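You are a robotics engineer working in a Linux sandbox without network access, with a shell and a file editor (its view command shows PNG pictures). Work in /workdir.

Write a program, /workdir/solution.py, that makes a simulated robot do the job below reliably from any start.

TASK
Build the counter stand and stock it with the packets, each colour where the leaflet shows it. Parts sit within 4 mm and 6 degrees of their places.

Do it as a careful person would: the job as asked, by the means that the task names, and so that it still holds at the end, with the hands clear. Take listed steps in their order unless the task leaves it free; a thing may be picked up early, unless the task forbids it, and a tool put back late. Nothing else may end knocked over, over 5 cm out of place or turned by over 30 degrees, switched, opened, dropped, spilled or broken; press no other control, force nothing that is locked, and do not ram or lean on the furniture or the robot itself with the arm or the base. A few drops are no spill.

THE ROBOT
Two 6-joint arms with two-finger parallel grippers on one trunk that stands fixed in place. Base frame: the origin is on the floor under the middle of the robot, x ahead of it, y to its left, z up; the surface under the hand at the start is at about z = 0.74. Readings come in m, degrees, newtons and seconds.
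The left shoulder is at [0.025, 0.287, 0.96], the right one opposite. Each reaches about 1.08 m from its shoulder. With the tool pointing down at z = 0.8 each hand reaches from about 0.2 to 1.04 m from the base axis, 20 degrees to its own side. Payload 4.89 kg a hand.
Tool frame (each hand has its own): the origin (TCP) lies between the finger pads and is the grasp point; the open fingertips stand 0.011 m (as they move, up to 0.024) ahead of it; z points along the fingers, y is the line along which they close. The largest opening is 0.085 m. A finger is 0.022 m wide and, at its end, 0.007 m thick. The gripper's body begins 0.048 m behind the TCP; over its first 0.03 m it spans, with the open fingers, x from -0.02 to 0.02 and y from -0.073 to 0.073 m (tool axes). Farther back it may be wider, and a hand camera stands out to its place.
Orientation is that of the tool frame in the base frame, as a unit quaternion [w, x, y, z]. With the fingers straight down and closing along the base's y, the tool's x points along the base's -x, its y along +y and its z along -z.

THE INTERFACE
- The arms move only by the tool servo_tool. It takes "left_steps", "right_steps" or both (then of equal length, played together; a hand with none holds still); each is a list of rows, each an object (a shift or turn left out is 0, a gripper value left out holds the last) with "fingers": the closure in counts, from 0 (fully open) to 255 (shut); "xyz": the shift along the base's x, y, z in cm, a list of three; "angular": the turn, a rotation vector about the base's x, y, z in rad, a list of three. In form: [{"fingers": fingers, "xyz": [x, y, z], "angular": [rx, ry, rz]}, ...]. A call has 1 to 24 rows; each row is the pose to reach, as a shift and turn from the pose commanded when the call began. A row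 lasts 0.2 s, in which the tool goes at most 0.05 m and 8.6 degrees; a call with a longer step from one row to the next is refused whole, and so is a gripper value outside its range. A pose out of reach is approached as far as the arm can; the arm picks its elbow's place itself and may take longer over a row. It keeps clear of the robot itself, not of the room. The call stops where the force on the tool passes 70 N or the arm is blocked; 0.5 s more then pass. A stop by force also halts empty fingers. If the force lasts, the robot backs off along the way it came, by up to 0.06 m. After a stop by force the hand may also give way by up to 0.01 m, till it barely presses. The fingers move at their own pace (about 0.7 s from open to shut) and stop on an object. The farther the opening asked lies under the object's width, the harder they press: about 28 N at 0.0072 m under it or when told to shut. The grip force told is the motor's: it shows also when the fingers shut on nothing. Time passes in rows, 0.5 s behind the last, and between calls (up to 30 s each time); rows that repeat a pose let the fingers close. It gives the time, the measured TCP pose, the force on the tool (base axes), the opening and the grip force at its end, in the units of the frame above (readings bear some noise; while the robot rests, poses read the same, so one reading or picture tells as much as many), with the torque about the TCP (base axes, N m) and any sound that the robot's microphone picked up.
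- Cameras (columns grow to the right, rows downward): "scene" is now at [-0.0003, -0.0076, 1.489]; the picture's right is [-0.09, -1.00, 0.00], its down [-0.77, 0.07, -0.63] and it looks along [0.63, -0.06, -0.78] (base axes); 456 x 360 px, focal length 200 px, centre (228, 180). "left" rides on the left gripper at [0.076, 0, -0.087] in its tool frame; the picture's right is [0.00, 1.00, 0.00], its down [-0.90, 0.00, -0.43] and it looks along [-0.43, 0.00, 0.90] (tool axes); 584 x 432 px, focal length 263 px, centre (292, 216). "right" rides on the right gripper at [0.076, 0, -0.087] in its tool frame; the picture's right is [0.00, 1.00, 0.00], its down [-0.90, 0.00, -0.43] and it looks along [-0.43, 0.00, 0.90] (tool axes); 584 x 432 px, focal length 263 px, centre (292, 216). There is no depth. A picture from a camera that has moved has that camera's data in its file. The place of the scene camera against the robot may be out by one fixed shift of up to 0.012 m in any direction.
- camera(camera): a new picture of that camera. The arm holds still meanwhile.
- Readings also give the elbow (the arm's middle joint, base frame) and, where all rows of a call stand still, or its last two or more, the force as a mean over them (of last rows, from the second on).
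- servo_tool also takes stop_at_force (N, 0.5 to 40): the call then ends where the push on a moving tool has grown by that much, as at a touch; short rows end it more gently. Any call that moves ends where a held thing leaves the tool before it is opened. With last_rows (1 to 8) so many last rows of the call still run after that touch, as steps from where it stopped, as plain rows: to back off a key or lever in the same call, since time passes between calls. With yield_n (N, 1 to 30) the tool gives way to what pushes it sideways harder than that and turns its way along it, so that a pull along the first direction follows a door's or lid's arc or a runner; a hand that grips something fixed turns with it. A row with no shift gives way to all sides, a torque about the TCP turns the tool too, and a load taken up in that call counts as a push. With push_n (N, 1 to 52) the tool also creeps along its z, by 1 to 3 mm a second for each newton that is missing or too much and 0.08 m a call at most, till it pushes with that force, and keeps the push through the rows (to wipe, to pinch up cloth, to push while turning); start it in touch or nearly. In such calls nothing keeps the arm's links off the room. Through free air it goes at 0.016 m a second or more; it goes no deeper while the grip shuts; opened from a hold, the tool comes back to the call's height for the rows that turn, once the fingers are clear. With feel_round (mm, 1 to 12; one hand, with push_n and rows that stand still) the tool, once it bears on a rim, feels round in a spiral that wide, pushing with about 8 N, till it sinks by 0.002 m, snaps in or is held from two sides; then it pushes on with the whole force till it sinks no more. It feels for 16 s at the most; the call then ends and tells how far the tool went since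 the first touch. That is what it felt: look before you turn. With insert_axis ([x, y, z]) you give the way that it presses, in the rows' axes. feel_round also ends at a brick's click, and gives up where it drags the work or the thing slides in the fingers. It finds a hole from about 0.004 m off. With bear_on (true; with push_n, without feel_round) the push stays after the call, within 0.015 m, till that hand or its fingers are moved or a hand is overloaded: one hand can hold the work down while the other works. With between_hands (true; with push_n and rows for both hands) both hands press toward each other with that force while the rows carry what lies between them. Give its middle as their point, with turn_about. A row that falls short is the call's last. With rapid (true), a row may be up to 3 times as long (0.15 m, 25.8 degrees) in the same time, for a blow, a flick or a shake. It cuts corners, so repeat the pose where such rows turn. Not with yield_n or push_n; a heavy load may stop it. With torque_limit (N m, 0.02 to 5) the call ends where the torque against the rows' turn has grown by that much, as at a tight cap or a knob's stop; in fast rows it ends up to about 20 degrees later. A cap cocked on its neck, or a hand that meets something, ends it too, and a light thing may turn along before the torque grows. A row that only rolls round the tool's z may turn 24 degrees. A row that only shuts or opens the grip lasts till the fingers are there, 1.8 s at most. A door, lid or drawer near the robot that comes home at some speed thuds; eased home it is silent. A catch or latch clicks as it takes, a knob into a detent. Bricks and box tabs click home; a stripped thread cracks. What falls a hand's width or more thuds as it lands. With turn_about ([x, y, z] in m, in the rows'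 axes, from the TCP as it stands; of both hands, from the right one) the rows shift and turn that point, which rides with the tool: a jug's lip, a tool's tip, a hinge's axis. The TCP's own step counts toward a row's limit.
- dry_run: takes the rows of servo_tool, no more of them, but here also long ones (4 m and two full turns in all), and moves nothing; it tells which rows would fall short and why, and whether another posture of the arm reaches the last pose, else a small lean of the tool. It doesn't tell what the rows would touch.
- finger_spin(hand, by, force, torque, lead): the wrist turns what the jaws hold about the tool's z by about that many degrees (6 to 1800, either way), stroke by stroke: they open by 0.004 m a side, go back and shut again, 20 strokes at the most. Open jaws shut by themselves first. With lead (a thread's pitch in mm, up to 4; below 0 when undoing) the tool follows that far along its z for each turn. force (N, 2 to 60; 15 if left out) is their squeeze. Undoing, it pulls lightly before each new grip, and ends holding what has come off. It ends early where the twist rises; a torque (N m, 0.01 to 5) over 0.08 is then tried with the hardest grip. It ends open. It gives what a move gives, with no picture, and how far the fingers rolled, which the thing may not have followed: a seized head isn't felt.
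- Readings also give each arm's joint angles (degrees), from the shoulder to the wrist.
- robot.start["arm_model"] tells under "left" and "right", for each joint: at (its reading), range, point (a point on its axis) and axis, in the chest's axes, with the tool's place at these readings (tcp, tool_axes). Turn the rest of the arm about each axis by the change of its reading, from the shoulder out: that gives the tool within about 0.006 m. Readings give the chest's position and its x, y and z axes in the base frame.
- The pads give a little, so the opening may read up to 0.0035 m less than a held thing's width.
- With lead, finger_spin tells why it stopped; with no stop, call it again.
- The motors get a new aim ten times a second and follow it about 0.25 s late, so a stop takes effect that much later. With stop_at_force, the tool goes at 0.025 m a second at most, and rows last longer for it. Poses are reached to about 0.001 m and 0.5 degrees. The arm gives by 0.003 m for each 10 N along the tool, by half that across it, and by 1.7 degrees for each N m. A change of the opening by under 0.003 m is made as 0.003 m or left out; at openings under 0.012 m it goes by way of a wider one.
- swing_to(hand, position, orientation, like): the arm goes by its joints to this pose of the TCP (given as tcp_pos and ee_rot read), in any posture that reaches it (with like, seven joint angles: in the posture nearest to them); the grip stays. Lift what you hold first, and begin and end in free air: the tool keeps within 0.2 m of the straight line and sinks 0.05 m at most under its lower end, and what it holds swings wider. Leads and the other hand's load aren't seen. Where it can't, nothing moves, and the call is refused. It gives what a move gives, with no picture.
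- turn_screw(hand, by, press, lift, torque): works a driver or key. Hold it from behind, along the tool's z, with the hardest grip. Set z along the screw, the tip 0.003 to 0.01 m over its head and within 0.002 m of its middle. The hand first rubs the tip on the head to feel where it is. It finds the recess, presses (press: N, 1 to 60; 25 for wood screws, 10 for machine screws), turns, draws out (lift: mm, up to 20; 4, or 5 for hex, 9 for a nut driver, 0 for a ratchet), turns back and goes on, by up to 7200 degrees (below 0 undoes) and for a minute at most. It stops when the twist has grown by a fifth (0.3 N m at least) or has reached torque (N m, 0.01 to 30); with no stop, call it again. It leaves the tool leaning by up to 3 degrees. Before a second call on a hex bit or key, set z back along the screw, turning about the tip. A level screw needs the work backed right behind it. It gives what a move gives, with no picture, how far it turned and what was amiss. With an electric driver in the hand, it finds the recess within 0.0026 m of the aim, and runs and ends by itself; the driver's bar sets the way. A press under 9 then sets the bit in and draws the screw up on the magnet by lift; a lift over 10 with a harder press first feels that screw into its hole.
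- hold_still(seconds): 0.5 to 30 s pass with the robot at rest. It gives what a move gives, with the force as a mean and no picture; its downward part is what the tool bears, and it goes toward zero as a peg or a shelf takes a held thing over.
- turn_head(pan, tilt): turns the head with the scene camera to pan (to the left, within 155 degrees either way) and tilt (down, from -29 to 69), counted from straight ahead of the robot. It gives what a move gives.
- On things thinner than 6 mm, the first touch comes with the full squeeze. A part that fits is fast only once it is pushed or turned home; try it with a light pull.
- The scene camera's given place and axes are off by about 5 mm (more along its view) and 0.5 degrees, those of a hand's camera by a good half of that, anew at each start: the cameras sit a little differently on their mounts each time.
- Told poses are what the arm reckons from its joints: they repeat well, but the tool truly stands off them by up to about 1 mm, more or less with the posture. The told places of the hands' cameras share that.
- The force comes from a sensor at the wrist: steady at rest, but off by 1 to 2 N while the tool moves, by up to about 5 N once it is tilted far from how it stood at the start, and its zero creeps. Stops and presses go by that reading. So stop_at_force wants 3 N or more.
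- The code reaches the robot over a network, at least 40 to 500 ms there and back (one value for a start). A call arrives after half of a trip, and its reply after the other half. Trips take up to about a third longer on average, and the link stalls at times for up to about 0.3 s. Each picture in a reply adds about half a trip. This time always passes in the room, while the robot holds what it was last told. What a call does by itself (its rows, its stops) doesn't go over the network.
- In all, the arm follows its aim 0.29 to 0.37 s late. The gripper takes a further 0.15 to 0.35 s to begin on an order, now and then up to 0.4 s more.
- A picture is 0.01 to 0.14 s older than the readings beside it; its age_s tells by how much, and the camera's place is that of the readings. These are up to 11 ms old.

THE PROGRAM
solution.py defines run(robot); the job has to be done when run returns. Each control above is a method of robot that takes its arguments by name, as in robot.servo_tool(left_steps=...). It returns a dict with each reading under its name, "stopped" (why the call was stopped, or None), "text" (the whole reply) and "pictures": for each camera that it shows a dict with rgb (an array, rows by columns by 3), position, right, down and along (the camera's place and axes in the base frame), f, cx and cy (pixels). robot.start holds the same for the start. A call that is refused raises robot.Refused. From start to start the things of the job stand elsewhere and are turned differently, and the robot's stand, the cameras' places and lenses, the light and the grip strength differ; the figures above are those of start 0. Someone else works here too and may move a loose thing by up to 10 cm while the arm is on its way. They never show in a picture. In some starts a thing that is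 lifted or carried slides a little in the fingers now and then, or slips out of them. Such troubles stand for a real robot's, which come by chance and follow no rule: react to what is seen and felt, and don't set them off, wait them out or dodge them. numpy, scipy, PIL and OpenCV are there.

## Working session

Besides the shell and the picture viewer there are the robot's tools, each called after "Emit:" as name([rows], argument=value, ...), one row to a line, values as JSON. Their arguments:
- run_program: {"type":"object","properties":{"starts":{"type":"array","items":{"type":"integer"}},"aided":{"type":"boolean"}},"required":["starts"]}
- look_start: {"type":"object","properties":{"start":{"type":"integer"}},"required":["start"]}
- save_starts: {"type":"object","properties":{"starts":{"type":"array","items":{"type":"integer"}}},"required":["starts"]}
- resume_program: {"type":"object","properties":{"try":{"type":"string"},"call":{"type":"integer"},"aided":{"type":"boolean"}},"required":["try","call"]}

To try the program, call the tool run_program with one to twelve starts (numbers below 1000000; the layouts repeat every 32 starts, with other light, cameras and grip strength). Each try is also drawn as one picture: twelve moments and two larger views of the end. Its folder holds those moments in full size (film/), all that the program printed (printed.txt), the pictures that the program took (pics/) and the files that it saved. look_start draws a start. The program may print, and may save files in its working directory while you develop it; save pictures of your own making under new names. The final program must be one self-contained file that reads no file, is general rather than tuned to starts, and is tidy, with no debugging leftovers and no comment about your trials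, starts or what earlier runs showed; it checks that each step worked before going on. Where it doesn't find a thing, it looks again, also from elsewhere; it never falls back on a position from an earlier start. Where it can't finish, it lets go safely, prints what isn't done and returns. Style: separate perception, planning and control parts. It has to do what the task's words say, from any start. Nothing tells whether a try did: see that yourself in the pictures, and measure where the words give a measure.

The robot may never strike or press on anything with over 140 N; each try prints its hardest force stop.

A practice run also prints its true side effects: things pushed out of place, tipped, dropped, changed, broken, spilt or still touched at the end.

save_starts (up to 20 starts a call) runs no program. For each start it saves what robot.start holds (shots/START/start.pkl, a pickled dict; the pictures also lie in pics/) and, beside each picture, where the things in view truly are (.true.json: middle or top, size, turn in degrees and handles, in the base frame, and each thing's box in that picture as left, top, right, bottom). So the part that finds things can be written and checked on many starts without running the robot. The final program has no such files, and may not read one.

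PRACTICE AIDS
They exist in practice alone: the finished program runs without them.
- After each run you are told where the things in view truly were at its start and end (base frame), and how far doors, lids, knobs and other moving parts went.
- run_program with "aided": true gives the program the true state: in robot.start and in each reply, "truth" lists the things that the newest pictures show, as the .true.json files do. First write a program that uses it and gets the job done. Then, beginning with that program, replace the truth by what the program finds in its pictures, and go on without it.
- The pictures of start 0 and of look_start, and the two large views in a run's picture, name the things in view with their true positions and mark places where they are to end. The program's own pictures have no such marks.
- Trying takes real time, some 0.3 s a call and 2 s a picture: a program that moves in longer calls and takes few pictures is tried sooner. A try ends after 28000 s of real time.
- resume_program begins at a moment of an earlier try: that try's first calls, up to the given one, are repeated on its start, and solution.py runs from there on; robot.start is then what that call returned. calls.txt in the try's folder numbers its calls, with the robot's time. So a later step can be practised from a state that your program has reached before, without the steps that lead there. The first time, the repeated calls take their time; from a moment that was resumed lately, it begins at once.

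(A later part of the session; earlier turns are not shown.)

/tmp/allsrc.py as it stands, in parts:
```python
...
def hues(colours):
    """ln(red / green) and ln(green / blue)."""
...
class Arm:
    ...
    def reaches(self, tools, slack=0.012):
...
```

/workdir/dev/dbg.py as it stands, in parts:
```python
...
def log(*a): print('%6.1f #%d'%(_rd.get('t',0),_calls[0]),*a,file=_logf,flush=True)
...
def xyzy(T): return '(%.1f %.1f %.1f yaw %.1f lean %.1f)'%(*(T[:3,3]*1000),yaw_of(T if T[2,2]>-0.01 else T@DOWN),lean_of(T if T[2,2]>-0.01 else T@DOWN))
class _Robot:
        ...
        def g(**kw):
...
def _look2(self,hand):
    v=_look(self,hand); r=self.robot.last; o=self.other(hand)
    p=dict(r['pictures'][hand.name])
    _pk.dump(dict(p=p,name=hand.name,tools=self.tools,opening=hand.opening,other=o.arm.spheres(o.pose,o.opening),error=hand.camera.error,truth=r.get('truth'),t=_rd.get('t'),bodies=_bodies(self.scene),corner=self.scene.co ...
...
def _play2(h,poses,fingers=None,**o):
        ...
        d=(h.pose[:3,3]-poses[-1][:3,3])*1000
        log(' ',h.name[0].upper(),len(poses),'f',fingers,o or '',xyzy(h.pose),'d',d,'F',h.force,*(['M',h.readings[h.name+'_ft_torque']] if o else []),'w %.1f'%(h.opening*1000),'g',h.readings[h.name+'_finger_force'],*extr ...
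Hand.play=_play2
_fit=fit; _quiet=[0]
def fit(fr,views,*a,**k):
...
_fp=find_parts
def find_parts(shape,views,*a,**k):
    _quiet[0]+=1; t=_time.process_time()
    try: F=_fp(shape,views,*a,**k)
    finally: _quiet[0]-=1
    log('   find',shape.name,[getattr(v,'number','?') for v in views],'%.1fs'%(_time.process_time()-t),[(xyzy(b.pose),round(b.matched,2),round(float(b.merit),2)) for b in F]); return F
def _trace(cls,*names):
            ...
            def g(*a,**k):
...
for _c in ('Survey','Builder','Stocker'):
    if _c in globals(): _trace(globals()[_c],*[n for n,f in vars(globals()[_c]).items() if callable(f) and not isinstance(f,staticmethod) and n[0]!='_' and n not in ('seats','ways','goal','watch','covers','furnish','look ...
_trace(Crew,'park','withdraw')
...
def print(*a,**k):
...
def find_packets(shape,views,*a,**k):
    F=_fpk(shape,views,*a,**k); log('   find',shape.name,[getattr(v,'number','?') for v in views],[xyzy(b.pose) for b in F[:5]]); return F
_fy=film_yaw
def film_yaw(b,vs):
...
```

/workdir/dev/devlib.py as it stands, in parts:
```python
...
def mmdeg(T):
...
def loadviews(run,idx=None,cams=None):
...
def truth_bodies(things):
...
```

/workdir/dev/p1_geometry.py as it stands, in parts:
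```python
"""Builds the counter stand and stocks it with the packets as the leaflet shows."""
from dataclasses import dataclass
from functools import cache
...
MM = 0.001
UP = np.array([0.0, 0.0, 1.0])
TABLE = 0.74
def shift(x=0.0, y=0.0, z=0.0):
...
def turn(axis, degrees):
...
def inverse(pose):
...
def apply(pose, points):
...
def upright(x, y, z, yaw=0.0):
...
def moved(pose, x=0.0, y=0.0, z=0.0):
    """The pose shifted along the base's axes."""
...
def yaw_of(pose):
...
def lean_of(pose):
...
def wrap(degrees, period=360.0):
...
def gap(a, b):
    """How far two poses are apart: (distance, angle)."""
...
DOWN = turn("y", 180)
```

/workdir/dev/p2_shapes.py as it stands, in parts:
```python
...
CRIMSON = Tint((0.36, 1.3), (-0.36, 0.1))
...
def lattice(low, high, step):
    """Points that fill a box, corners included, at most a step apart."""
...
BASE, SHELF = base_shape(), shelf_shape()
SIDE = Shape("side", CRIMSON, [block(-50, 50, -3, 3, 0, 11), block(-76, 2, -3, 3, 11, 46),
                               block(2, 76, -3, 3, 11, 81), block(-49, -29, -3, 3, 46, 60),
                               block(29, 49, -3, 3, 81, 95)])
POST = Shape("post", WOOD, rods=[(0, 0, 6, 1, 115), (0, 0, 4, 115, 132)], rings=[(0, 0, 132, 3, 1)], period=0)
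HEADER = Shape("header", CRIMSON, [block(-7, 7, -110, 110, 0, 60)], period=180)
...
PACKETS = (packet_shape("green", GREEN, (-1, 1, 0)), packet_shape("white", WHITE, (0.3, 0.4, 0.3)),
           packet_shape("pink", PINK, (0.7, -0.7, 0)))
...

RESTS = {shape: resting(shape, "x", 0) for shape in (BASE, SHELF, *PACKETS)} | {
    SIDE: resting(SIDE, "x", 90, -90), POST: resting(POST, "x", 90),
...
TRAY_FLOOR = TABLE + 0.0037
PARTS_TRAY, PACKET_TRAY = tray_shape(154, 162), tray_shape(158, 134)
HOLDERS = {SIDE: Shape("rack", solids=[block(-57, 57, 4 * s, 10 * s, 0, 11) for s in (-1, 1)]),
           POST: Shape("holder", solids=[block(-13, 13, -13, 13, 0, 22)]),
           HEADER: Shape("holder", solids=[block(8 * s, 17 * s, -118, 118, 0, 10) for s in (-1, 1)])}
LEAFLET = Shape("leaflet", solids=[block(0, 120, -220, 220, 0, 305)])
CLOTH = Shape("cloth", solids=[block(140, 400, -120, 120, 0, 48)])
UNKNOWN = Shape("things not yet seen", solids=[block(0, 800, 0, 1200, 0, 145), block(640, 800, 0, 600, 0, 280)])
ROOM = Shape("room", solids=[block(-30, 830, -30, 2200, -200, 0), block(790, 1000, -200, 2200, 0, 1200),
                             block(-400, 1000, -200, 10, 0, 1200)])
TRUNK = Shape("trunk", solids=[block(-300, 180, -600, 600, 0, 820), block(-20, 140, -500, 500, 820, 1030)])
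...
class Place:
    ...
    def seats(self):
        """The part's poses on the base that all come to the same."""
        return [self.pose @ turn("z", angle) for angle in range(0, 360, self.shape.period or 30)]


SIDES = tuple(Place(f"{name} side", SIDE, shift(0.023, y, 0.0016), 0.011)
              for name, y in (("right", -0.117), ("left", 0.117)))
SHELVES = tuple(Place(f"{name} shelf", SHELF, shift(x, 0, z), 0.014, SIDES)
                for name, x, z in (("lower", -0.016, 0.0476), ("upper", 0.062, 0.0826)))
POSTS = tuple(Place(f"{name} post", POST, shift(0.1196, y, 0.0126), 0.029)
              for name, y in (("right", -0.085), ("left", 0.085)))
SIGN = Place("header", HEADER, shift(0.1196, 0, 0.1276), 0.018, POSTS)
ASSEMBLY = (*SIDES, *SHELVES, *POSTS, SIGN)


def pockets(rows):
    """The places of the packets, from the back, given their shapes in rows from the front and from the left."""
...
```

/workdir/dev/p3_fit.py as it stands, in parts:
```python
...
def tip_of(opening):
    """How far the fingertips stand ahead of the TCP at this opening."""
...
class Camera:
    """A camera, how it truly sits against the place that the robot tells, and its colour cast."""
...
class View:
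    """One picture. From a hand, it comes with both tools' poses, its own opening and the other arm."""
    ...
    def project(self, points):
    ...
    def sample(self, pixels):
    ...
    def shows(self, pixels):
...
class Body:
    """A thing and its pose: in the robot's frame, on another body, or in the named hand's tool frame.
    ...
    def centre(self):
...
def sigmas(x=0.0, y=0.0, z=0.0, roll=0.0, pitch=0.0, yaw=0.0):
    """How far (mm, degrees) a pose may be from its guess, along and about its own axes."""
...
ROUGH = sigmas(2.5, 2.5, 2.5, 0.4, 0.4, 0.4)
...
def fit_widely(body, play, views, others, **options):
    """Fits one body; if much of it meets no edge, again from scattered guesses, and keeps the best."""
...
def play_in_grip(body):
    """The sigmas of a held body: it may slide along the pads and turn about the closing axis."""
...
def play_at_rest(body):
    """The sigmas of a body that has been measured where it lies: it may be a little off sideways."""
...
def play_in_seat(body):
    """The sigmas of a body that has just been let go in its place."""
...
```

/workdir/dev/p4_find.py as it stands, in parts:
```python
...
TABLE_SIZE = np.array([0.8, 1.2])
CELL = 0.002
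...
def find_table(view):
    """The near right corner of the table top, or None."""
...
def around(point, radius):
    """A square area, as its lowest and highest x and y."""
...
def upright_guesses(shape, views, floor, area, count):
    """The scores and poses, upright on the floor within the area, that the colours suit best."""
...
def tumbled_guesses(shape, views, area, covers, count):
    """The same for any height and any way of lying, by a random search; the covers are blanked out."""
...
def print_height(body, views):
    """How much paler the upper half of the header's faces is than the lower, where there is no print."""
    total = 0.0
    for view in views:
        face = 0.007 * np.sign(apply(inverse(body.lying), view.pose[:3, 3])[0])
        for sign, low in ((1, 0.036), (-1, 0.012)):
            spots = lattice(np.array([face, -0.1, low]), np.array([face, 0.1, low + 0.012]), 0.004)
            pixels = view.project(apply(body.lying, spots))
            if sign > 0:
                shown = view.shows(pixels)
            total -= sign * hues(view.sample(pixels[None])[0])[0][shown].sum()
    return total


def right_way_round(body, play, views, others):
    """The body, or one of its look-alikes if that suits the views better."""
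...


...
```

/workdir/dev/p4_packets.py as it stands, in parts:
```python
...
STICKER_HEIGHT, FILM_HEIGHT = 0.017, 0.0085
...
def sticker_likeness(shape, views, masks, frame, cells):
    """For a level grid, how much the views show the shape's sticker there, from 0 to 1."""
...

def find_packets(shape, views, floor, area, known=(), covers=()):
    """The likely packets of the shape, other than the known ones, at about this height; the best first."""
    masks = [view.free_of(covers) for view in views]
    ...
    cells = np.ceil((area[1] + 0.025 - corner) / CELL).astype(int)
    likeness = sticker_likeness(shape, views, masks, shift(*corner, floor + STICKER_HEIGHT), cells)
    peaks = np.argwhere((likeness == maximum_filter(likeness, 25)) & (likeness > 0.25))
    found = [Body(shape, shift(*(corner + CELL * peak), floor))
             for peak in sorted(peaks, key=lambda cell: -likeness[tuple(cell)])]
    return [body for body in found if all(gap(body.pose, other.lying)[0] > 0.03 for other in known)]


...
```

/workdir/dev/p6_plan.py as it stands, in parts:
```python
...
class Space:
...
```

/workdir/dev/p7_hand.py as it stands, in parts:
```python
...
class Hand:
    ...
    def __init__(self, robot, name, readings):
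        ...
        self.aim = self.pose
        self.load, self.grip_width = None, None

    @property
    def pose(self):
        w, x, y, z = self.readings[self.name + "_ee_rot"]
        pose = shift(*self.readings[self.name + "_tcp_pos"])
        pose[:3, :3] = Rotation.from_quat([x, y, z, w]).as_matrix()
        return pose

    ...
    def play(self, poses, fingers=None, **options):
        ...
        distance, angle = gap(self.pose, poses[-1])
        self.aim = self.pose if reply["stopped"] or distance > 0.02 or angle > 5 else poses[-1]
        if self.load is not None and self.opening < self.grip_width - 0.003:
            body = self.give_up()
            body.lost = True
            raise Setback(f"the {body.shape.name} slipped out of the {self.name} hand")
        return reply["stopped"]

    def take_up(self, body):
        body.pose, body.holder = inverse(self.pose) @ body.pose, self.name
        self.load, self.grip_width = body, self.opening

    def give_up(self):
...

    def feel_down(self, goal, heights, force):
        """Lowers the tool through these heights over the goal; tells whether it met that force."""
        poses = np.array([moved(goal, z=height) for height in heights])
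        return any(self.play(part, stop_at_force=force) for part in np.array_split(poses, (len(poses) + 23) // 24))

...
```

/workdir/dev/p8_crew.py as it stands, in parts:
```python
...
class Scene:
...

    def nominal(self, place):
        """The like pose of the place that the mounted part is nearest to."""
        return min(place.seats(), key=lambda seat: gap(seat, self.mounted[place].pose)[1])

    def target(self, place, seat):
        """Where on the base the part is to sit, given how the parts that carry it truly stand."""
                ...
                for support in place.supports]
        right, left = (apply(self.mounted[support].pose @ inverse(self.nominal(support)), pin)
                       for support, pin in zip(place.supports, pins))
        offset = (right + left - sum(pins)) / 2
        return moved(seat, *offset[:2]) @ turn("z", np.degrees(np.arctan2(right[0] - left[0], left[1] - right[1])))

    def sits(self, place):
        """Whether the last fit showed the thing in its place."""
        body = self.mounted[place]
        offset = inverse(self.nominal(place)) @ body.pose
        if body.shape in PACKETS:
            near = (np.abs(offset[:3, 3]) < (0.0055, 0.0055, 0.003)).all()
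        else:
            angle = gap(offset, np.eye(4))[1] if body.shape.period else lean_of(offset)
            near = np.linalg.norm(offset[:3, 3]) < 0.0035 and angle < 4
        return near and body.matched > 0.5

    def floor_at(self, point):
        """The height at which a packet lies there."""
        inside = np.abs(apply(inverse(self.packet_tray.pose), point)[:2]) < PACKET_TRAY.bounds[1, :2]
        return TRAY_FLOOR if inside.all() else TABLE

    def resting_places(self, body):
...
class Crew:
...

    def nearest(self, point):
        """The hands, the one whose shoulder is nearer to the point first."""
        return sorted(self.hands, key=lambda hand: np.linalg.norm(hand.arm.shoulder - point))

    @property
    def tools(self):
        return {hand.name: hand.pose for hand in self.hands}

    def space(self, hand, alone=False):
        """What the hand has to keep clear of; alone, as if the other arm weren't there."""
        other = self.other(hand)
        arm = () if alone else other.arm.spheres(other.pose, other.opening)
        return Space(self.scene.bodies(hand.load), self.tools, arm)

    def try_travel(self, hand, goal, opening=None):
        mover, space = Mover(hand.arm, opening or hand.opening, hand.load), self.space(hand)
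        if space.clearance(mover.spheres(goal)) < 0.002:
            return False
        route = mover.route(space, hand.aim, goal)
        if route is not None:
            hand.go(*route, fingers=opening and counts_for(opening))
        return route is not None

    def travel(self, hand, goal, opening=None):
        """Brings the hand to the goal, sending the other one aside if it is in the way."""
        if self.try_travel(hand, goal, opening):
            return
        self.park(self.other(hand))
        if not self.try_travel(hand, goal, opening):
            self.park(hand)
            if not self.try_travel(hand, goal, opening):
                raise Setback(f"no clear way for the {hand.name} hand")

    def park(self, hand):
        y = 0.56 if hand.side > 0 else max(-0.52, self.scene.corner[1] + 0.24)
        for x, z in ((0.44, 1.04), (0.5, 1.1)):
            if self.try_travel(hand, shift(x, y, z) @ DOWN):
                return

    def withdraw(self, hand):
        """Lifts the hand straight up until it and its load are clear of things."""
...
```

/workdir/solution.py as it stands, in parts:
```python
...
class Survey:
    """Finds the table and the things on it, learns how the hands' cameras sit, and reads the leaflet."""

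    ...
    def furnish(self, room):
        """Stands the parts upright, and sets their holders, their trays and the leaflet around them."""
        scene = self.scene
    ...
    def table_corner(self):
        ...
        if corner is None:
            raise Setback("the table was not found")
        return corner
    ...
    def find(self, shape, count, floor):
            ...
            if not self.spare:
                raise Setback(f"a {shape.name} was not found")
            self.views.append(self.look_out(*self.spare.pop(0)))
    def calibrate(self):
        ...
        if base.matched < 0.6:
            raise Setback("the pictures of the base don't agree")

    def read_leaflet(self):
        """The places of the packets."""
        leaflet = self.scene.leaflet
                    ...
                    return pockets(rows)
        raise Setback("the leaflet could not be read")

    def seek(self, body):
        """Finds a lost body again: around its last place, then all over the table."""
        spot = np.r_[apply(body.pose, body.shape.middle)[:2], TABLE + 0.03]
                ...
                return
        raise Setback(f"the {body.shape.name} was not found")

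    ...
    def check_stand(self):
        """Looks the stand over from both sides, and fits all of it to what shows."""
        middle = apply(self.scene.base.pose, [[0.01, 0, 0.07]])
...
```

```bash
cd /workdir/dev; python3 - <<'EOF'
def sub(f,a,b):
    s=open(f).read(); assert s.count(a)==1,(f,a,s.count(a)); open(f,'w').write(s.replace(a,b))
sub('p1_geometry.py','from dataclasses import dataclass','from collections import Counter\nfrom dataclasses import dataclass')
sub('p2_shapes.py','for shape in (BASE, SHELF, *PACKETS)}','for shape in (SHELF, *PACKETS)}')
f='p4_packets.py'
sub(f,'''def find_packets(shape, views, floor, area, known=(), covers=()):
    """The likely packets of the shape, other than the known ones, at about this height; the best first."""''','''def find_packets(shape, views, floors, area, known=(), covers=()):
    """The likely packets of the shape, other than the known ones, at one of these heights; the best first."""''')
sub(f,'''    likeness = sticker_likeness(shape, views, masks, shift(*corner, floor + STICKER_HEIGHT), cells)
    peaks = np.argwhere((likeness == maximum_filter(likeness, 25)) & (likeness > 0.25))
    found = [Body(shape, shift(*(corner + CELL * peak), floor))
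             for peak in sorted(peaks, key=lambda cell: -likeness[tuple(cell)])]
''','''    likeness = np.array([sticker_likeness(shape, views, masks, shift(*corner, floor + STICKER_HEIGHT), cells)
                         for floor in floors])
    peaks = np.argwhere((likeness == maximum_filter(likeness, 25)) & (likeness > 0.25))
    found = [Body(shape, shift(*(corner + CELL * peak[1:]), floors[peak[0]]))
             for peak in sorted(peaks, key=lambda cell: -likeness[tuple(cell)])]
''')
f='p7_hand.py'
sub(f,'self.load, self.grip_width = None, None','self.load, self.least_width = None, None')
sub(f,'''    @property
    def force(self):
        return np.array(self.readings[self.name + "_force"])

''','')
sub(f,'''        self.aim = self.pose if reply["stopped"] or distance > 0.02 or angle > 5 else poses[-1]
        if self.load is not None and self.opening < self.grip_width - 0.003:
            body = self.give_up()
            body.lost = True
            raise Setback(f"the {body.shape.name} slipped out of the {self.name} hand")
        return reply["stopped"]

    def take_up(self, body):
        body.pose, body.holder = inverse(self.pose) @ body.pose, self.name
        self.load, self.grip_width = body, self.opening
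''','''        short = "out of reach" in reply["text"] or distance > 0.02 or angle > 5
        self.aim = self.pose if reply["stopped"] or short else poses[-1]
        if self.load is not None and self.opening < self.least_width:
            body = self.give_up()
            body.lost = True
            raise Setback(f"the {body.shape.name} slipped out of the {self.name} hand")
        if short and not reply["stopped"] and distance > 0.003:
            raise Setback(f"the {self.name} hand fell short by {distance / MM:.0f} mm")
        return reply["stopped"]

    def take_up(self, body, least_width):
        """Counts the body as held for as long as the fingers stay that far apart."""
        body.pose, body.holder = inverse(self.aim) @ body.pose, self.name
        self.load, self.least_width = body, least_width
''')
sub(f,'''    def feel_down(self, goal, heights, force):
        """Lowers the tool through these heights over the goal; tells whether it met that force."""
        poses = np.array([moved(goal, z=height) for height in heights])
''','''    def feel_down(self, goal, heights, force, way=UP):
        """Lowers the tool through these heights over the goal; tells whether it met that force."""
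        poses = np.array([moved(goal, *height * way) for height in heights])
''')
f='p8_crew.py'
sub(f,'''    def sits(self, place):
        """Whether the last fit showed the thing in its place."""
        body = self.mounted[place]
        offset = inverse(self.nominal(place)) @ body.pose
        if body.shape in PACKETS:
            near = (np.abs(offset[:3, 3]) < (0.0055, 0.0055, 0.003)).all()
        else:
            angle = gap(offset, np.eye(4))[1] if body.shape.period else lean_of(offset)
            near = np.linalg.norm(offset[:3, 3]) < 0.0035 and angle < 4
        return near and body.matched > 0.5

    def floor_at(self, point):
        """The height at which a packet lies there."""
        inside = np.abs(apply(inverse(self.packet_tray.pose), point)[:2]) < PACKET_TRAY.bounds[1, :2]
        return TRAY_FLOOR if inside.all() else TABLE
''','''    def sits(self, place):
        """Whether the last fit showed the thing in its place."""
        body = self.mounted[place]
        return place.holds(body.pose) and body.matched > 0.5

    def astray(self, place):
        """Whether the last fit showed that the thing is no longer in its place."""
        body = self.mounted[place]
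        return body.seen > 60 and (body.matched < 0.25 or body.matched > 0.6 and not place.holds(body.pose))
''')
sub(f,'''    def nominal(self, place):
        """The like pose of the place that the mounted part is nearest to."""
        return min(place.seats(), key=lambda seat: gap(seat, self.mounted[place].pose)[1])

''','')
sub(f,'''        right, left = (apply(self.mounted[support].pose @ inverse(self.nominal(support)), pin)
                       for support, pin in zip(place.supports, pins))
''','''        poses = [self.mounted[support].pose for support in place.supports]
        right, left = (apply(pose @ inverse(support.seat_like(pose)), pin)
                       for support, pose, pin in zip(place.supports, poses, pins))
''')
sub('p2_shapes.py','''range(0, 360, self.shape.period or 30)]
''','''range(0, 360, self.shape.period or 30)]

    def seat_like(self, pose):
        return min(self.seats(), key=lambda seat: gap(seat, pose)[1])

    def holds(self, pose):
        """Whether a thing with this pose on the base is in the place."""
        offset = inverse(self.seat_like(pose)) @ pose
        if self.shape in PACKETS:
            return (np.abs(offset[:3, 3]) < (0.0055, 0.0055, 0.003)).all()
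        angle = gap(offset, np.eye(4))[1] if self.shape.period else lean_of(offset)
        return np.linalg.norm(offset[:3, 3]) < 0.0035 and angle < 4
''')
s=open(f).read()
i=s.index('    def nearest(self, point):')
s=s[:i]+'''    def nearest(self, point):
        """The empty hand whose shoulder is nearest to the point."""
        return min((hand for hand in self.hands if hand.load is None),
                   key=lambda hand: np.linalg.norm(hand.arm.shoulder - point))

    @property
    def tools(self):
        return {hand.name: hand.pose for hand in self.hands}

    def space(self, hand, coming=()):
        """What the hand has to keep clear of: things, and the other arm as it is and in its coming poses."""
        other = self.other(hand)
        arm = [other.arm.spheres(pose, other.opening) for pose in (other.pose, *coming)]
        return Space(self.scene.bodies(hand.load), self.tools, arm)

    def try_travel(self, hand, goal, opening=None):
        mover, space = Mover(hand.arm, opening or hand.opening, hand.load), self.space(hand)
        if space.clearance(mover.spheres(goal)) < 0.002:
            return False
        route = mover.route(space, hand.aim, goal)
        if route is not None:
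            hand.go(*route, fingers=opening and counts_for(opening))
        return route is not None

    def travel(self, hand, goal, opening=None):
        """Brings the hand to the goal, sending the other one aside if it is in the way."""
        if self.try_travel(hand, goal, opening):
            return
        self.park(self.other(hand))
        if not self.try_travel(hand, goal, opening):
            self.park(hand)
            if not self.try_travel(hand, goal, opening):
                raise Setback(f"no clear way for the {hand.name} hand")

    def park(self, hand):
        y = 0.56 if hand.side > 0 else max(-0.52, self.scene.corner[1] + 0.24)
        for x, z in ((0.44, 1.04), (0.5, 1.1)):
            if self.try_travel(hand, shift(x, y, z) @ DOWN):
                return

    def withdraw(self, hand):
        """Lifts the hand until it and its load are clear of things."""
        mover, space = Mover(hand.arm, hand.opening, hand.load), Space(self.scene.bodies(hand.load), self.tools)
        tools = [tool for tool in (moved(hand.pose, z=z) for z in np.arange(0.02, 0.13, 0.01))
                 if hand.arm.reaches(tool, 0.004)]
        if tools:
            hand.go(next((tool for tool in tools if space.clearance(mover.spheres(tool)) > 0.012), tools[-1]),
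                    pace=0.012)

    def look(self, hand):
        other = self.other(hand)
        picture = self.robot.camera(camera=hand.name)["pictures"][hand.name]
        return View(hand.camera, picture, self.tools, hand.opening, other.arm.spheres(other.pose, other.opening))

    def face(self, hand, points, distance, heading, slant, period=360, coming=()):
        """Brings the empty hand's camera to see the points about as wished; tells whether it could."""
        space = self.space(hand, coming)
        options = viewpoints(Mover(hand.arm, OPEN), space, points, distance, heading, slant, period)
        return any(self.try_travel(hand, tool, OPEN) for tool in islice(options, 5))

    def inspect(self, points, distance, wishes, hand=None):
        """Pictures of the points, one for each wished heading (outward) and slant, with the other hand aside."""
        hand = hand or self.nearest(points.mean(0))
        other = self.other(hand)
        if np.linalg.norm((other.pose[:3, 3] - points.mean(0))[:2]) < distance + 0.2:
            self.park(other)
        return [self.look(hand) for heading, slant in wishes
                if self.face(hand, points, distance, hand.side * heading, slant)]
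'''
open(f,'w').write(s)
EOF
cat > p9_a_survey.py <<'EOF'


# =====================================================================================
# The job, first part: getting to know the table, and looking for things again.
# =====================================================================================

LOOKOUTS = [(1, 0.37, 1.02), (-1, 0.48, 0.52), (-1, 0.35, 0.33), (-1, 0.2, 0.34), (1, 0.48, 0.82)]
MORE_LOOKOUTS = [(1, 0.22, 0.9), (1, 0.25, 0.66), (1, 0.5, 1.08), (-1, 0.5, 0.3), (-1, 0.3, 0.6)]


class Survey:
    """Finds the table and the things on it, learns how the hands' cameras sit, and reads the leaflet."""

    def __init__(self, crew):
        self.crew, self.scene = crew, crew.scene
        self.views, self.spare = [], list(MORE_LOOKOUTS)

    def carry_out(self):
        scene = self.scene
        scene.corner = self.table_corner()
        room = [Body(ROOM, shift(*scene.corner, TABLE)), Body(TRUNK, shift())]
        scene.fixtures = room + [Body(UNKNOWN, room[0].pose)]
        self.views = self.look_out(LOOKOUTS)
        scene.base, = self.find(BASE, 1, TABLE)
        self.calibrate()
        for shape, count in ((SHELF, 2), (SIDE, 2), (HEADER, 1), (POST, 2)):
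            scene.loose += sorted(self.find(shape, count, TRAY_FLOOR), key=lambda body: body.pose[1, 3])
        for _ in range(2):
            self.furnish(room)
            fit({body: sigmas(2, 2, 0.3, 0.05, 0.05, 1.5) for body in scene.loose}, self.views, scene.bodies())
        self.furnish(room)
        for shape in PACKETS:
            found = find_packets(shape, self.views, [TRAY_FLOOR], scene.area, covers=scene.things() + [scene.leaflet])
            scene.loose += (found + [Body(shape, scene.packet_tray.pose, lost=True) for _ in range(3)])[:3]

    def furnish(self, room):
        """Stands the parts upright, and sets their holders, their trays and the leaflet around them."""
        scene = self.scene
        for body in scene.loose:
            yaw = np.degrees(np.arctan2(body.pose[1, 0], body.pose[0, 0]))
            body.pose = upright(*body.pose[:2, 3], TRAY_FLOOR, wrap(yaw, body.shape.period or 360))
        side, header = (moved(next(body.pose for body in scene.loose if body.shape is shape), z=TABLE - TRAY_FLOOR)
                        for shape in (SIDE, HEADER))
        scene.packet_tray = Body(PACKET_TRAY, header @ shift(-0.13))
        scene.leaflet = Body(LEAFLET, shift(*header[:3, 3]) @ shift(0.035, -0.04) @ turn("y", 26))
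        scene.fixtures = room + [scene.packet_tray, scene.leaflet, Body(CLOTH, scene.base.pose),
                                 Body(PARTS_TRAY, side @ shift(0.058, -0.082))]
        scene.fixtures += [Body(HOLDERS[body.shape], body.pose) for body in scene.loose if body.shape in HOLDERS]

    def table_corner(self):
        robot, camera = self.crew.robot, Camera("scene")
        corner = find_table(View(camera, robot.start["pictures"]["scene"]))
        for tilt in (55, 45):
            if corner is None:
                robot.turn_head(pan=0, tilt=tilt)
                corner = find_table(View(camera, robot.camera(camera="scene")["pictures"]["scene"]))
        if corner is None:
            raise Setback("the table was not found")
        return corner

    def look_out(self, lookouts):
        """Pictures from high above the table, each by the hand of a side at a place from the table's corner."""
        views, corner = [], self.scene.corner
        for side, x, y in lookouts:
            hand = self.crew.hands[side < 0]
            if hand.load is None:
                self.crew.travel(hand, shift(min(corner[0] + x, 0.72), corner[1] + y, 1.07) @ DOWN, OPEN)
                views.append(self.crew.look(hand))
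        return views

    def find(self, shape, count, floor):
        while True:
            guesses = upright_guesses(shape, self.views, floor, self.scene.area, 4 + 3 * count)
            found = find_parts(shape, guesses, sigmas(5, 5, 2, 1, 1, 4), self.views, count, self.scene.things())
            if len(found) == count:
                return found
            if not self.spare:
                raise Setback(f"a {shape.name} was not found")
            self.views += self.look_out([self.spare.pop(0)])

    def calibrate(self):
        base = self.scene.base
        for hand in self.crew.hands:
            self.views += self.crew.inspect(base.centre[None], 0.32, [(45, 10), (-35, 45), (-110, 20)], hand)
        fit({base: sigmas(5, 5, 0.7, 0.1, 0.1, 1)}, self.views, reaches=(8, 6, 5, 4, 3, 3, 2),
            cameras=[hand.camera for hand in self.crew.hands])
        if base.matched < 0.6:
            raise Setback("the pictures of the base don't agree")

    def read_leaflet(self):
        """The places of the packets."""
        leaflet = self.scene.leaflet
        panel = apply(leaflet.pose @ LEAFLET_FACE, lattice(np.array([0.12, 0.03, 0.004]), [0.19, 0.1, 0.004], 0.04))
        for distance, *wish in ((0.28, 15, 40), (0.24, 35, 45), (0.34, 0, 50), (0.28, 30, 25)):
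            for view in self.crew.inspect(panel, distance, [wish]):
                rows = read_panel(view, leaflet)
                if rows is not None:
                    return pockets(rows)
        raise Setback("the leaflet could not be read")

    def seek(self, body):
        """Finds a lost body again: around its last place, then all over the table."""
        spot = np.r_[np.clip(body.centre[:2], *self.scene.area), TABLE + 0.04]
        views = self.crew.inspect(spot[None], 0.34, [(70, 35), (0, 35), (-70, 35), (0, 0)])
        area = np.clip(around(spot, 0.27), *self.scene.area)
        for lookouts in ((), LOOKOUTS + MORE_LOOKOUTS):
            views += self.look_out(lookouts)
            found = views and self.identify(body.shape, views, self.scene.area if lookouts else area)
            if found:
                body.pose, body.lost = found[0].pose, False
                return
        raise Setback(f"the {body.shape.name} was not found")

    def identify(self, shape, views, area):
        """The bodies of the shape, other than the known ones, that the views show in the area."""
        scene, known = self.scene, self.scene.things()
        if shape in PACKETS:
            covers = [body for body in known if body.shape.tint is CRIMSON] + [scene.leaflet]
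            return find_packets(shape, views, TABLE + np.arange(0.002, 0.12, 0.006), area, known, covers)
        if shape is BASE:
            guesses = upright_guesses(shape, views, TABLE, area, 6)
            return find_parts(shape, guesses, sigmas(5, 5, 1, 0.2, 0.2, 4), views, 1, (), scene.fixtures)
        covers = [body for body in known if body.shape.tint is shape.tint] + [scene.leaflet]
        guesses = tumbled_guesses(shape, views, area, covers, 10)
        return find_parts(shape, guesses, sigmas(5, 5, 5, 4, 4, 4), views, 1, known, scene.fixtures)

    def check_stand(self):
        """Looks the stand over from both sides, and fits all of it to what shows."""
        middle = apply(self.scene.base.pose, [[0.01, 0, 0.07]])
        views = [view for hand in self.crew.hands if hand.load is None
                 for view in self.crew.inspect(middle, 0.3, [(-50, 45), (0, 15)], hand)]
        loosened = {body: 3 * play for body, play in self.scene.stand().items()}
        fit(loosened, views, self.scene.bodies(), sway=ROUGH / 3)
EOF
cat > p9_b_handle.py <<'EOF'


# =====================================================================================
# The job, second part: building the stand.
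# =====================================================================================

TRIES_IN_A_ROW, MOST_TRIES = 3, 9
TWO_HANDED = sigmas(1.2, 1.2, 1.2, 0.2, 0.2, 0.2)
FEELING = [(0, 0)] + [(r * MM * np.cos(a), r * MM * np.sin(a))
                      for r, first in ((1.0, 0), (1.9, 0.5)) for a in (np.arange(4) + first) * np.pi / 2]


class Builder:
    """Takes a part, lines it up by sight, seats it and checks it; after a setback it tries again."""

    def __init__(self, crew, survey):
        self.crew, self.scene, self.survey = crew, crew.scene, survey
        self.hand, self.body, self.grasp = crew.hands[0], None, None
        self.origin = self.seat = None
        self.barred, self.tries = [], Counter()

    def work_through(self, places):
        """Fills the places; tells whether all of them are filled."""
        while vacant := [place for place in places if place not in self.scene.mounted]:
            place = self.first_of(vacant)
            if self.tries[place] >= MOST_TRIES:
                return False
            self.tries[place] += 1
            try:
                self.fill(place)
            except Setback as setback:
                print(f"{place.name}: {setback}")
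                self.recover(put_back=self.tries[place] % TRIES_IN_A_ROW == 0)
        return True

    def first_of(self, vacant):
        return vacant[0]

    def fill(self, place):
        if self.scene.base.lost:
            self.survey.seek(self.scene.base)
        if self.hand.load is None:
            self.fetch(place)
        self.line_up(lambda: self.scene.base.pose @ self.scene.target(place, self.seat), place.depth)
        self.set_in(self.scene.base.pose @ self.scene.target(place, self.seat), place.depth)
        self.leave(place)

    def recover(self, put_back):
        """Gets the hands clear; after a fall, finds the thing and sees what it has done to the stand."""
        try:
            self.crew.park(self.crew.other(self.hand))
            self.crew.withdraw(self.hand)
            if self.hand.load is not None and put_back:
                self.set_down(self.origin)
            if self.body in self.scene.loose and self.body.lost:
                self.seek(self.body)
                self.review()
        except Setback as setback:
            print(f"While recovering: {setback}")

    def review(self):
        """Checks the stand, and counts what has left its place as loose again."""
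        self.survey.check_stand()
        for place in [place for place in self.scene.mounted if self.scene.astray(place)]:
            body = self.scene.unmount(place)
            body.lost = body.matched < 0.6

    def seek(self, body):
        """Looks for a lost body, and gives it up if it can't be found."""
        self.scene.loose.remove(body)
        self.survey.seek(body)
        self.scene.loose.append(body)

    # Taking things ---------------------------------------------------------------------

    def fetch(self, place):
        """Takes a loose thing that suits the place, in a grip that can bring it there."""
        body = self.choose(place)
        for _ in range(3):
            self.examine(body)
            move = self.plan(body, place)
            if move is not None:
                self.take(body, move)
                self.seat = inverse(self.scene.base.pose) @ move.seat
                return
            self.relay(body, place)
        raise Setback(f"no grip brings the {body.shape.name} to its place")

    def choose(self, place):
        """The thing that has been in hand, or else one that can be brought straight to the place."""
        bodies = [body for body in self.scene.loose if body.shape is place.shape]
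        if not bodies:
            self.tries[place] = MOST_TRIES
            raise Setback(f"no {place.shape.name} is left")
        for body in bodies:
            if body.lost:
                self.seek(body)
        if self.body in bodies:
            return self.body
        return next((body for body in bodies if self.plan(body, place) is not None), bodies[0])

    def examine(self, body):
        """Measures from close by how the body lies."""
        skin = apply(body.pose, body.shape.skin)
        views = self.crew.inspect(skin[::len(skin) // 20], 0.26, [(40, 35), (-40, 35)])
        fit_widely(body, sigmas(4, 4, 3, 1.5, 1.5, 1.5), views, self.scene.bodies())
        if body.matched < 0.5:
            self.lose(body)

    @staticmethod
    def lose(body):
        body.lost = True
        raise Setback(f"the {body.shape.name} is not where it was")

    def seats(self, place):
        return place.seats()

    def ways(self, body, seats):
        grasps = [grasp for grasp in GRASPS[body.shape] if not any(
            body is other and gap(grasp.tool, tool)[1] < 10 for other, tool in self.barred)]
        return moves([hand.arm for hand in self.crew.hands], body, grasps, seats, Space(self.scene.bodies(body)))

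    def plan(self, body, place):
        return next(self.ways(body, [self.scene.base.pose @ seat for seat in self.seats(place)]), None)

    def relay(self, body, place):
        """Sets the body down on free table top; if it can, so that another grip takes it on to its place."""
        start, tried = body.pose, {}
        for move in list(islice(self.ways(body, list(self.scene.resting_places(body))), 1500)):
            if id(move.seat) not in tried:
                tried[id(move.seat)], body.pose = move, move.seat
                onward = self.plan(body, place)
                body.pose = start
                if onward is not None:
                    break
        else:
            if not tried:
                raise Setback(f"the fingers can't get at the {body.shape.name}")
            move = next(iter(tried.values()))
        self.take(body, move)
        self.set_down(move.seat)

    def take(self, body, move):
        hand, grasp = self.hand, self.grasp = self.crew.hand_of(move.arm), move.grasp
        tool = body.pose @ grasp.tool
        rise = headroom(apply(body.pose, body.shape.skin), tool, grasp.opening)
        self.crew.travel(hand, backed_off(tool, rise), grasp.opening)
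        self.confirm(body, self.crew.look(hand))
        tool = body.pose @ grasp.tool
        hand.go(backed_off(tool, rise))
        if hand.feel_down(tool, [*np.linspace(rise, 0, int(rise / 0.005) + 2)[1:], 0], 5, way_out(tool)):
            if hand.pose[2, 3] - tool[2, 3] > 0.002:
                self.barred.append((body, grasp.tool))
                hand.go(backed_off(tool, rise), pace=0.012)
                raise Setback(f"the fingers met something at the {body.shape.name}")
            hand.go(backed_off(hand.pose, tip_of(grasp.width) - tip_of(grasp.opening) + 0.0005))
        self.body, self.origin = body, body.pose
        least_width = self.squeeze()
        if not least_width < hand.opening < grasp.width + 0.004:
            hand.set_opening(grasp.opening)
            hand.go(backed_off(tool, rise), pace=0.012)
            raise Setback(f"the fingers missed the {body.shape.name}")
        hand.take_up(body, least_width)
        hand.go(moved(hand.aim, z=0.04), pace=0.012)

    def confirm(self, body, view):
        """Makes sure, from right above it, that the body is still there."""
        fit({body: play_at_rest(body)}, [view], self.scene.bodies())
        if body.seen > 20 and body.matched < 0.5:
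            self.lose(body)

    def squeeze(self):
        """Closes the fingers; tells the least opening that they can have with the thing between them."""
        self.hand.set_opening(0)
        return self.grasp.width - 0.003

    # Placing things --------------------------------------------------------------------

    def tool_for(self, pose):
        """The tool's pose when what it holds has this pose."""
        return pose @ inverse(self.hand.load.pose)

    def line_up(self, target, depth):
        """Brings the held thing right over the pose that target() tells, with the other hand watching."""
        hand, other, base = self.hand, self.crew.other(self.hand), self.scene.base
        body, hover = hand.load, depth + 0.009
        self.measure([hand])
        goal = self.tool_for(target())
        self.crew.travel(hand, moved(goal, z=hover + 0.011))
        hand.go(moved(goal, z=hover), pace=0.01)
        watching = self.crew.face(other, *self.watch(apply(hand.pose @ body.pose, body.shape.skin)),
                                  coming=[goal, moved(goal, z=0.09)])
        for _ in range(4):
            self.measure([hand, other] if watching else [hand])
            if base.seen > 200 and base.matched < 0.4:
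                self.lose(base)
            over = moved(self.tool_for(target()), z=hover)
            distance, angle = gap(hand.pose @ body.pose, over @ body.pose)
            hand.go(over, pace=0.005)
            if distance < 0.002 and angle < 1:
                return

    def watch(self, skin):
        """What the other hand is to see, and from where: facing the held part's broad side."""
        spread = np.linalg.svd(skin[:, :2] - skin[:, :2].mean(0), full_matrices=False)[2]
        across = self.hand.pose[:2, 1] if self.hand.load.shape is POST else spread[1]
        heading = np.degrees(np.arctan2(across[1], across[0]))
        return skin[skin[:, 2] <= np.median(skin[:, 2])][::3], 0.27, heading, 55, 180

    def measure(self, hands):
        """Fits the held thing, and the stand, to what these hands see."""
        body, views = self.hand.load, [self.crew.look(hand) for hand in hands]
        options = dict(reaches=(9, 7, 5, 3, 2, 2), sway=TWO_HANDED, anchor=views[0])
        fit_widely(body, play_in_grip(body), views, self.scene.bodies(), **options)
        fit({body: play_in_grip(body)} | self.scene.stand(), views, self.scene.bodies(), **options)

    def lower(self, pose, depth):
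        """Lowers the held thing toward this pose, feeling about for the way in if it lands on a rim."""
        hand, goal = self.hand, self.tool_for(pose)
        for dx, dy in FEELING:
            spot = moved(goal, dx, dy)
            if dx or dy:
                hand.play([moved(hand.aim, z=0.003), moved(spot, z=hand.aim[2, 3] - goal[2, 3] + 0.003)])
            heights = [*np.arange(hand.aim[2, 3] - goal[2, 3], depth + 0.003, -0.0025),
                       *(depth + np.arange(2, -4, -1) * MM), *np.arange(depth - 0.005, -0.003, -0.002)]
            hand.feel_down(spot, heights, 4)
            if hand.pose[2, 3] - goal[2, 3] < depth - 0.003:
                return spot
        raise Setback("it missed its seat")

    def set_in(self, pose, depth):
        """Lowers the part into its seat and presses it home."""
        hand, goal = self.hand, self.lower(pose, depth)
        hand.feel_down(goal, np.arange(hand.pose[2, 3] - goal[2, 3], -0.01, -0.0015), 18)
        if hand.pose[2, 3] - goal[2, 3] > depth / 2:
            raise Setback("it did not go home")
        hand.play([hand.pose] * 2)

    def let_go(self):
        """Opens the fingers and lifts them clear."""
        hand, body = self.hand, self.hand.give_up()
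        rise = headroom(apply(body.pose, body.shape.skin), hand.aim, self.grasp.opening)
        hand.set_opening(self.grasp.opening)
        hand.go(backed_off(hand.aim, rise), pace=0.02)

    def leave(self, place):
        """Lets go, and makes sure that the thing sits in its place."""
        body, pose = self.hand.load, self.scene.target(place, self.seat)
        self.let_go()
        self.scene.mount(place, body, moved(pose, z=place.pose[2, 3] - pose[2, 3]))
        views = [self.crew.look(hand) for hand in (self.hand, self.crew.other(self.hand))]
        fit(self.scene.stand() | {body: play_in_seat(body)}, views, self.scene.bodies(),
            sway=TWO_HANDED, anchor=views[0])
        if not self.scene.sits(place):
            self.survey.check_stand()
        if not self.scene.sits(place):
            self.scene.unmount(place).lost = body.matched < 0.6
            raise Setback("it does not sit right")

    def set_down(self, rest):
        """Lays the held thing down in this pose."""
        body = self.hand.load
        self.line_up(lambda: rest, 0.022)
        self.lower(rest, 0.008)
        self.let_go()
        body.pose, self.barred = rest, []


# =====================================================================================
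# The job, third part: stocking the stand.
# =====================================================================================

class Stocker(Builder):
    """Takes a packet lightly by two edges of its film, and lets it into its pocket from the walls' height."""

    def __init__(self, crew, survey):
        super().__init__(crew, survey)
        self.close_ups = []

    def first_of(self, vacant):
        """Puts a pocket that gives trouble off until the others are filled."""
        return min(vacant, key=lambda place: self.tries[place] // TRIES_IN_A_ROW)

    def fill(self, place):
        to_base = inverse(self.scene.base.pose)
        for body in self.scene.things():
            if body in self.scene.loose and body.shape is place.shape and body.holder is None:
                if place.holds(to_base @ body.pose):
                    self.scene.mount(place, body, to_base @ body.pose)
                    return
        super().fill(place)

    def seats(self, place):
        return [moved(seat, z=place.depth - 0.0015) for seat in place.seats()]

    def examine(self, body):
        """Finds the packet's middle, its height and its turn from close by."""
        views = self.close_ups = self.crew.inspect(body.centre[None], 0.18, [(0, 35), (0, 0)])
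        floors = body.pose[2, 3] + np.arange(-0.006, 0.007, 0.003)
        others = [other for other in self.scene.things(body) if other.shape in PACKETS]
        found = views and find_packets(body.shape, views, floors, around(body.centre, 0.02), others)
        if not found:
            self.lose(body)
        yaw, body.pose = yaw_of(body.pose), found[0].pose
        fit({body: sigmas(2, 2, 2)}, views, reaches=(5, 4, 3, 2))
        body.pose = body.pose @ turn("z", yaw + wrap(film_yaw(body, views) - yaw, 90))

    def confirm(self, body, view):
        start = body.pose
        fit({body: sigmas(3, 3, 0.1)}, [view])
        if body.matched < 0.45 or gap(start, body.pose)[0] > 0.007:
            self.lose(body)
        body.pose = body.pose @ turn("z", wrap(film_yaw(body, self.close_ups + [view]) - yaw_of(body.pose), 90))

    def squeeze(self):
        self.hand.set_opening(0.052)
        return 0.054

    def tool_for(self, pose):
        """Allows for a slide across the fingers only: their tips have to stay above the pocket's walls."""
        held = inverse(self.grasp.tool)
        slide = (inverse(held) @ self.hand.load.pose)[:3, 3] * (1, 1, 0)
        return pose @ inverse(held @ shift(*slide))

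    def line_up(self, target, depth):
        super().line_up(target, 0.01)

    def watch(self, skin):
        return skin[::8], 0.3, 55 * self.hand.side, 45, 360

    def set_in(self, pose, depth):
        hand, goal = self.hand, self.tool_for(pose)
        hand.feel_down(goal, [*np.arange(hand.pose[2, 3] - goal[2, 3], 0, -0.0025)[1:], 0, 0], 3.5)
        if hand.pose[2, 3] - goal[2, 3] > 0.005:
            raise Setback("it met something above its pocket")


# =====================================================================================
# The job as a whole.
# =====================================================================================

def run(robot):
    scene = Scene()
    crew = Crew(robot, scene)
    survey = Survey(crew)
    builder, stocker = Builder(crew, survey), Stocker(crew, survey)
    stock = None
    try:
        survey.carry_out()
        for _ in range(3):
            if not builder.work_through(ASSEMBLY):
                break
            stock = stock or survey.read_leaflet()
            stocker.work_through(stock)
            stocker.review()
            if len(scene.mounted) == len(ASSEMBLY) + len(stock):
                break
        for hand in crew.hands:
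            crew.park(hand)
    except Setback as setback:
        print(f"Stopped: {setback}.")
    undone = [place.name for place in (*ASSEMBLY, *(stock or ())) if place not in scene.mounted]
    undone += [] if stock else ["packets"]
    print("Not done: " + ", ".join(undone) if undone else "The stand is built and stocked.")
EOF
python3 - <<'EOF'
s=open('/workdir/dev/dbg.py').read()
s=s.replace("'F',h.force,","'F',np.array(h.readings[h.name+'_force']),")
s=s.replace('''def find_parts(shape,views,*a,**k):
    _quiet[0]+=1; t=_time.process_time()
    try: F=_fp(shape,views,*a,**k)''','''def find_parts(shape,G,play,views,*a,**k):
    _quiet[0]+=1; t=_time.process_time()
    try: F=_fp(shape,G,play,views,*a,**k)''').replace(",round(float(b.merit),2)) for b in F]); return F",") for b in F],'guesses',[round(float(g[0]),2) for g in G]); return F\n_fw=fit_widely\ndef fit_widely(b,play,views,*a,**k):\n    _quiet[0]+=1; t=_time.process_time(); p=b.pose\n    try: _fw(b,play,views,*a,**k)\n    finally: _quiet[0]-=1\n    log('   wide',[getattr(v,'number','?') for v in views],'%.1fs'%(_time.process_time()-t),b.shape.name,b.holder or '',xyzy(b.pose),'by',mmdeg(inverse(p)@b.pose),'seen',b.seen,'m %.2f'%b.matched)")
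s=s.replace("('seats','ways','goal','watch','covers','furnish','look_out')","('seats','ways','tool_for','watch','first_of','furnish','look_out','plan','squeeze','measure','lower','let_go','confirm','choose')")
s=s.replace("log('   find',shape.name,[getattr(v,'number','?') for v in views],[xyzy","log('   find',shape.name,[getattr(v,'number','?') for v in views],[xyzy")
s=s.replace('''    _fit(fr''','''    _fit(fr''')
s+='''_cs=Survey.check_stand
def _cs2(self):
    _cs(self); log('   STAND',*['%s %d/%.2f %s;'%(p.name,b.seen,b.matched,mmdeg(inverse(p.seat_like(b.pose))@b.pose).round(1).tolist()) for p,b in self.scene.mounted.items()])
Survey.check_stand=_cs2
'''
open('/workdir/dev/dbg.py','w').write(s)
EOF
cat > t7.py <<'EOF'
exec(open('/workdir/dev/devlib.py').read())
for d in sys.argv[1:]:
    V,cams=loadviews(d,range(11)); views=list(V.values()); corner=views[0].q['corner']; area=np.array([corner+.03,corner+TABLE_SIZE-.03])
    T=truth_bodies([t for v in views for t in (v.truth or [])]); known=[]; o=d; t=time.time()
    for sh,n,fl in ((BASE,1,TABLE),(SHELF,2,TRAY_FLOOR),(SIDE,2,TRAY_FLOOR),(HEADER,1,TRAY_FLOOR),(POST,2,TRAY_FLOOR)):
        vs=views[:5] if sh is BASE else views
        if sh is BASE:
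            E={k:c.error for k,c in cams.items()}
            for c in cams.values(): c.error=np.eye(4)
        F=find_parts(sh,upright_guesses(sh,vs,fl,area,4+3*n),sigmas(5,5,2,1,1,4),vs,n,known); known+=F
        if sh is BASE:
            for k,c in cams.items(): c.error=E[k]
        o+=' | '+sh.name[:4]+('' if len(F)==n else ' MISSING')
        for b in F:
            tb=min(T[sh.name],key=lambda x:np.linalg.norm(x.centre-b.centre)) if T[sh.name] else b
            o+=' %.0f/%.0f/%.2f'%(np.linalg.norm(tb.centre-b.centre)*1000,abs(wrap(yaw_of(b.pose)-yaw_of(tb.pose),90 if sh is SHELF else sh.period or 1e-3)),b.matched)+('F' if b.pose[2,2]<0 else '')
    print(o,'%.0fs'%(time.time()-t),flush=True)
EOF
(python3 t7.py 014:64 014:65 014:66 014:67 014:68 > /tmp/a.txt 2>&1 & python3 t7.py 014:69 014:70 014:71 014:72 014:73 > /tmp/b.txt 2>&1; wait); cat /tmp/a.txt /tmp/b.txt
```

```text
Traceback (most recent call last):
  File "/workdir/dev/t7.py", line 10, in <module>
    F=find_parts(sh,upright_guesses(sh,vs,fl,area,4+3*n),sigmas(5,5,2,1,1,4),vs,n,known); known+=F
  File "/tmp/allsrc.py", line 859, in find_parts
    found.append(right_way_round(body, play, views, others))
                 ~~~~~~~~~~~~~~~^^^^^^^^^^^^^^^^^^^^^^^^^^^
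  File "/tmp/allsrc.py", line 844, in right_way_round
    return max([body, *rivals], key=lambda one: print_height(one, views) if one.shape is HEADER else one.matched)
  File "/tmp/allsrc.py", line 844, in <lambda>
    return max([body, *rivals], key=lambda one: print_height(one, views) if one.shape is HEADER else one.matched)
                                                ~~~~~~~~~~~~^^^^^^^^^^^^
  File "/tmp/allsrc.py", line 835, in print_height
    total -= sign * hues(view.sample(pixels[None])[0])[0][shown].sum()
                    ~~~~~~~~~~~~~~~~~~~~~~~~~~~~~~~~~~~~~^^^^^^^
IndexError: boolean index did not match indexed array along axis 0; size of axis is 204 but size of corresponding boolean axis is 255
Traceback (most recent call last):
  File "/workdir/dev/t7.py", line 10, in <module>
    F=find_parts(sh,upright_guesses(sh,vs,fl,area,4+3*n),sigmas(5,5,2,1,1,4),vs,n,known); known+=F
  File "/tmp/allsrc.py", line 859, in find_parts
    found.append(right_way_round(body, play, views, others))
                 ~~~~~~~~~~~~~~~^^^^^^^^^^^^^^^^^^^^^^^^^^^
  File "/tmp/allsrc.py", line 844, in right_way_round
    return max([body, *rivals], key=lambda one: print_height(one, views) if one.shape is HEADER else one.matched)
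  File "/tmp/allsrc.py", line 844, in <lambda>
    return max([body, *rivals], key=lambda one: print_height(one, views) if one.shape is HEADER else one.matched)
                                                ~~~~~~~~~~~~^^^^^^^^^^^^
  File "/tmp/allsrc.py", line 835, in print_height
    total -= sign * hues(view.sample(pixels[None])[0])[0][shown].sum()
                    ~~~~~~~~~~~~~~~~~~~~~~~~~~~~~~~~~~~~~^^^^^^^
IndexError: boolean index did not match indexed array along axis 0; size of axis is 204 but size of corresponding boolean axis is 255
```

```bash
cd /workdir/dev; python3 - <<'EOF'
s=open('p4_find.py').read()
i=s.index('    total = 0.0\n    for view in views:\n        face'); j=s.index('def right_way_round')
s=s[:i]+'''    total = 0.0
    for view in views:
        face = 0.007 * np.sign(apply(inverse(body.lying), view.pose[:3, 3])[0])
        upper = lattice(np.array([face, -0.1, 0.036]), np.array([face, 0.1, 0.048]), 0.004)
        pixels = np.array([view.project(apply(body.lying, spots)) for spots in (upper, upper - 0.024 * UP)])
        redness = hues(view.sample(pixels))[0]
        total += (redness[1] - redness[0])[view.shows(pixels[0]) & view.shows(pixels[1])].sum()
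    return total


'''+s[j:]
open('p4_find.py','w').write(s)
EOF
(python3 t7.py 014:64 014:65 014:66 014:67 014:68 > /tmp/a.txt 2>&1 & python3 t7.py 014:69 014:70 014:71 014:72 014:73 > /tmp/b.txt 2>&1; wait); cat /tmp/a.txt /tmp/b.txt
```

```text
014:64 | base 4/0/0.85 | shel 5/0/0.83 4/0/0.81 | side 5/0/0.69 5/0/0.45 | head 6/0/0.84 | post 4/0/0.85 6/0/0.86 12s
014:65 | base 10/1/0.63 | shel 6/1/0.76 7/1/0.66 | side 4/0/0.66 5/0/0.52 | head 9/0/0.78 | post 5/0/0.88 6/0/0.82 10s
014:66 | base 4/0/0.74 | shel 3/0/0.82 3/0/0.83 | side 5/0/0.63 4/0/0.57 | head 8/1/0.87 | post 7/0/0.86 6/0/0.79 8s
014:67 | base 3/0/0.85 | shel 2/0/0.85 1/0/0.85 | side 1/0/0.66 2/0/0.60 | head 5/1/0.88 | post 4/0/0.81 6/0/0.76F 7s
014:68 | base 2/0/0.87 | shel 2/0/0.83 2/0/0.83 | side 4/0/0.63 4/0/0.56 | head 3/0/0.86 | post 5/0/0.85 4/0/0.81 9s
014:69 | base 3/0/0.85 | shel 5/0/0.81 4/0/0.80 | side 7/0/0.61 4/0/0.47 | head 2/0/0.84 | post 6/0/0.85 5/0/0.78 12s
014:70 | base 6/0/0.65 | shel 2/0/0.80 2/0/0.75 | side 6/1/0.63 4/0/0.53 | head 6/1/0.82 | post 8/0/0.86 6/0/0.80F 10s
014:71 | base 5/0/0.72 | shel 1/0/0.79 2/0/0.78 | side 3/0/0.67 1/0/0.48 | head 5/1/0.81 | post 5/0/0.85 5/0/0.77 8s
Traceback (most recent call last):
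  File "/workdir/dev/t7.py", line 4, in <module>
    T=truth_bodies([t for v in views for t in (v.truth or [])]); known=[]; o=d; t=time.time()
  File "<string>", line 91, in truth_bodies
KeyError: 'foot_top_z'
```

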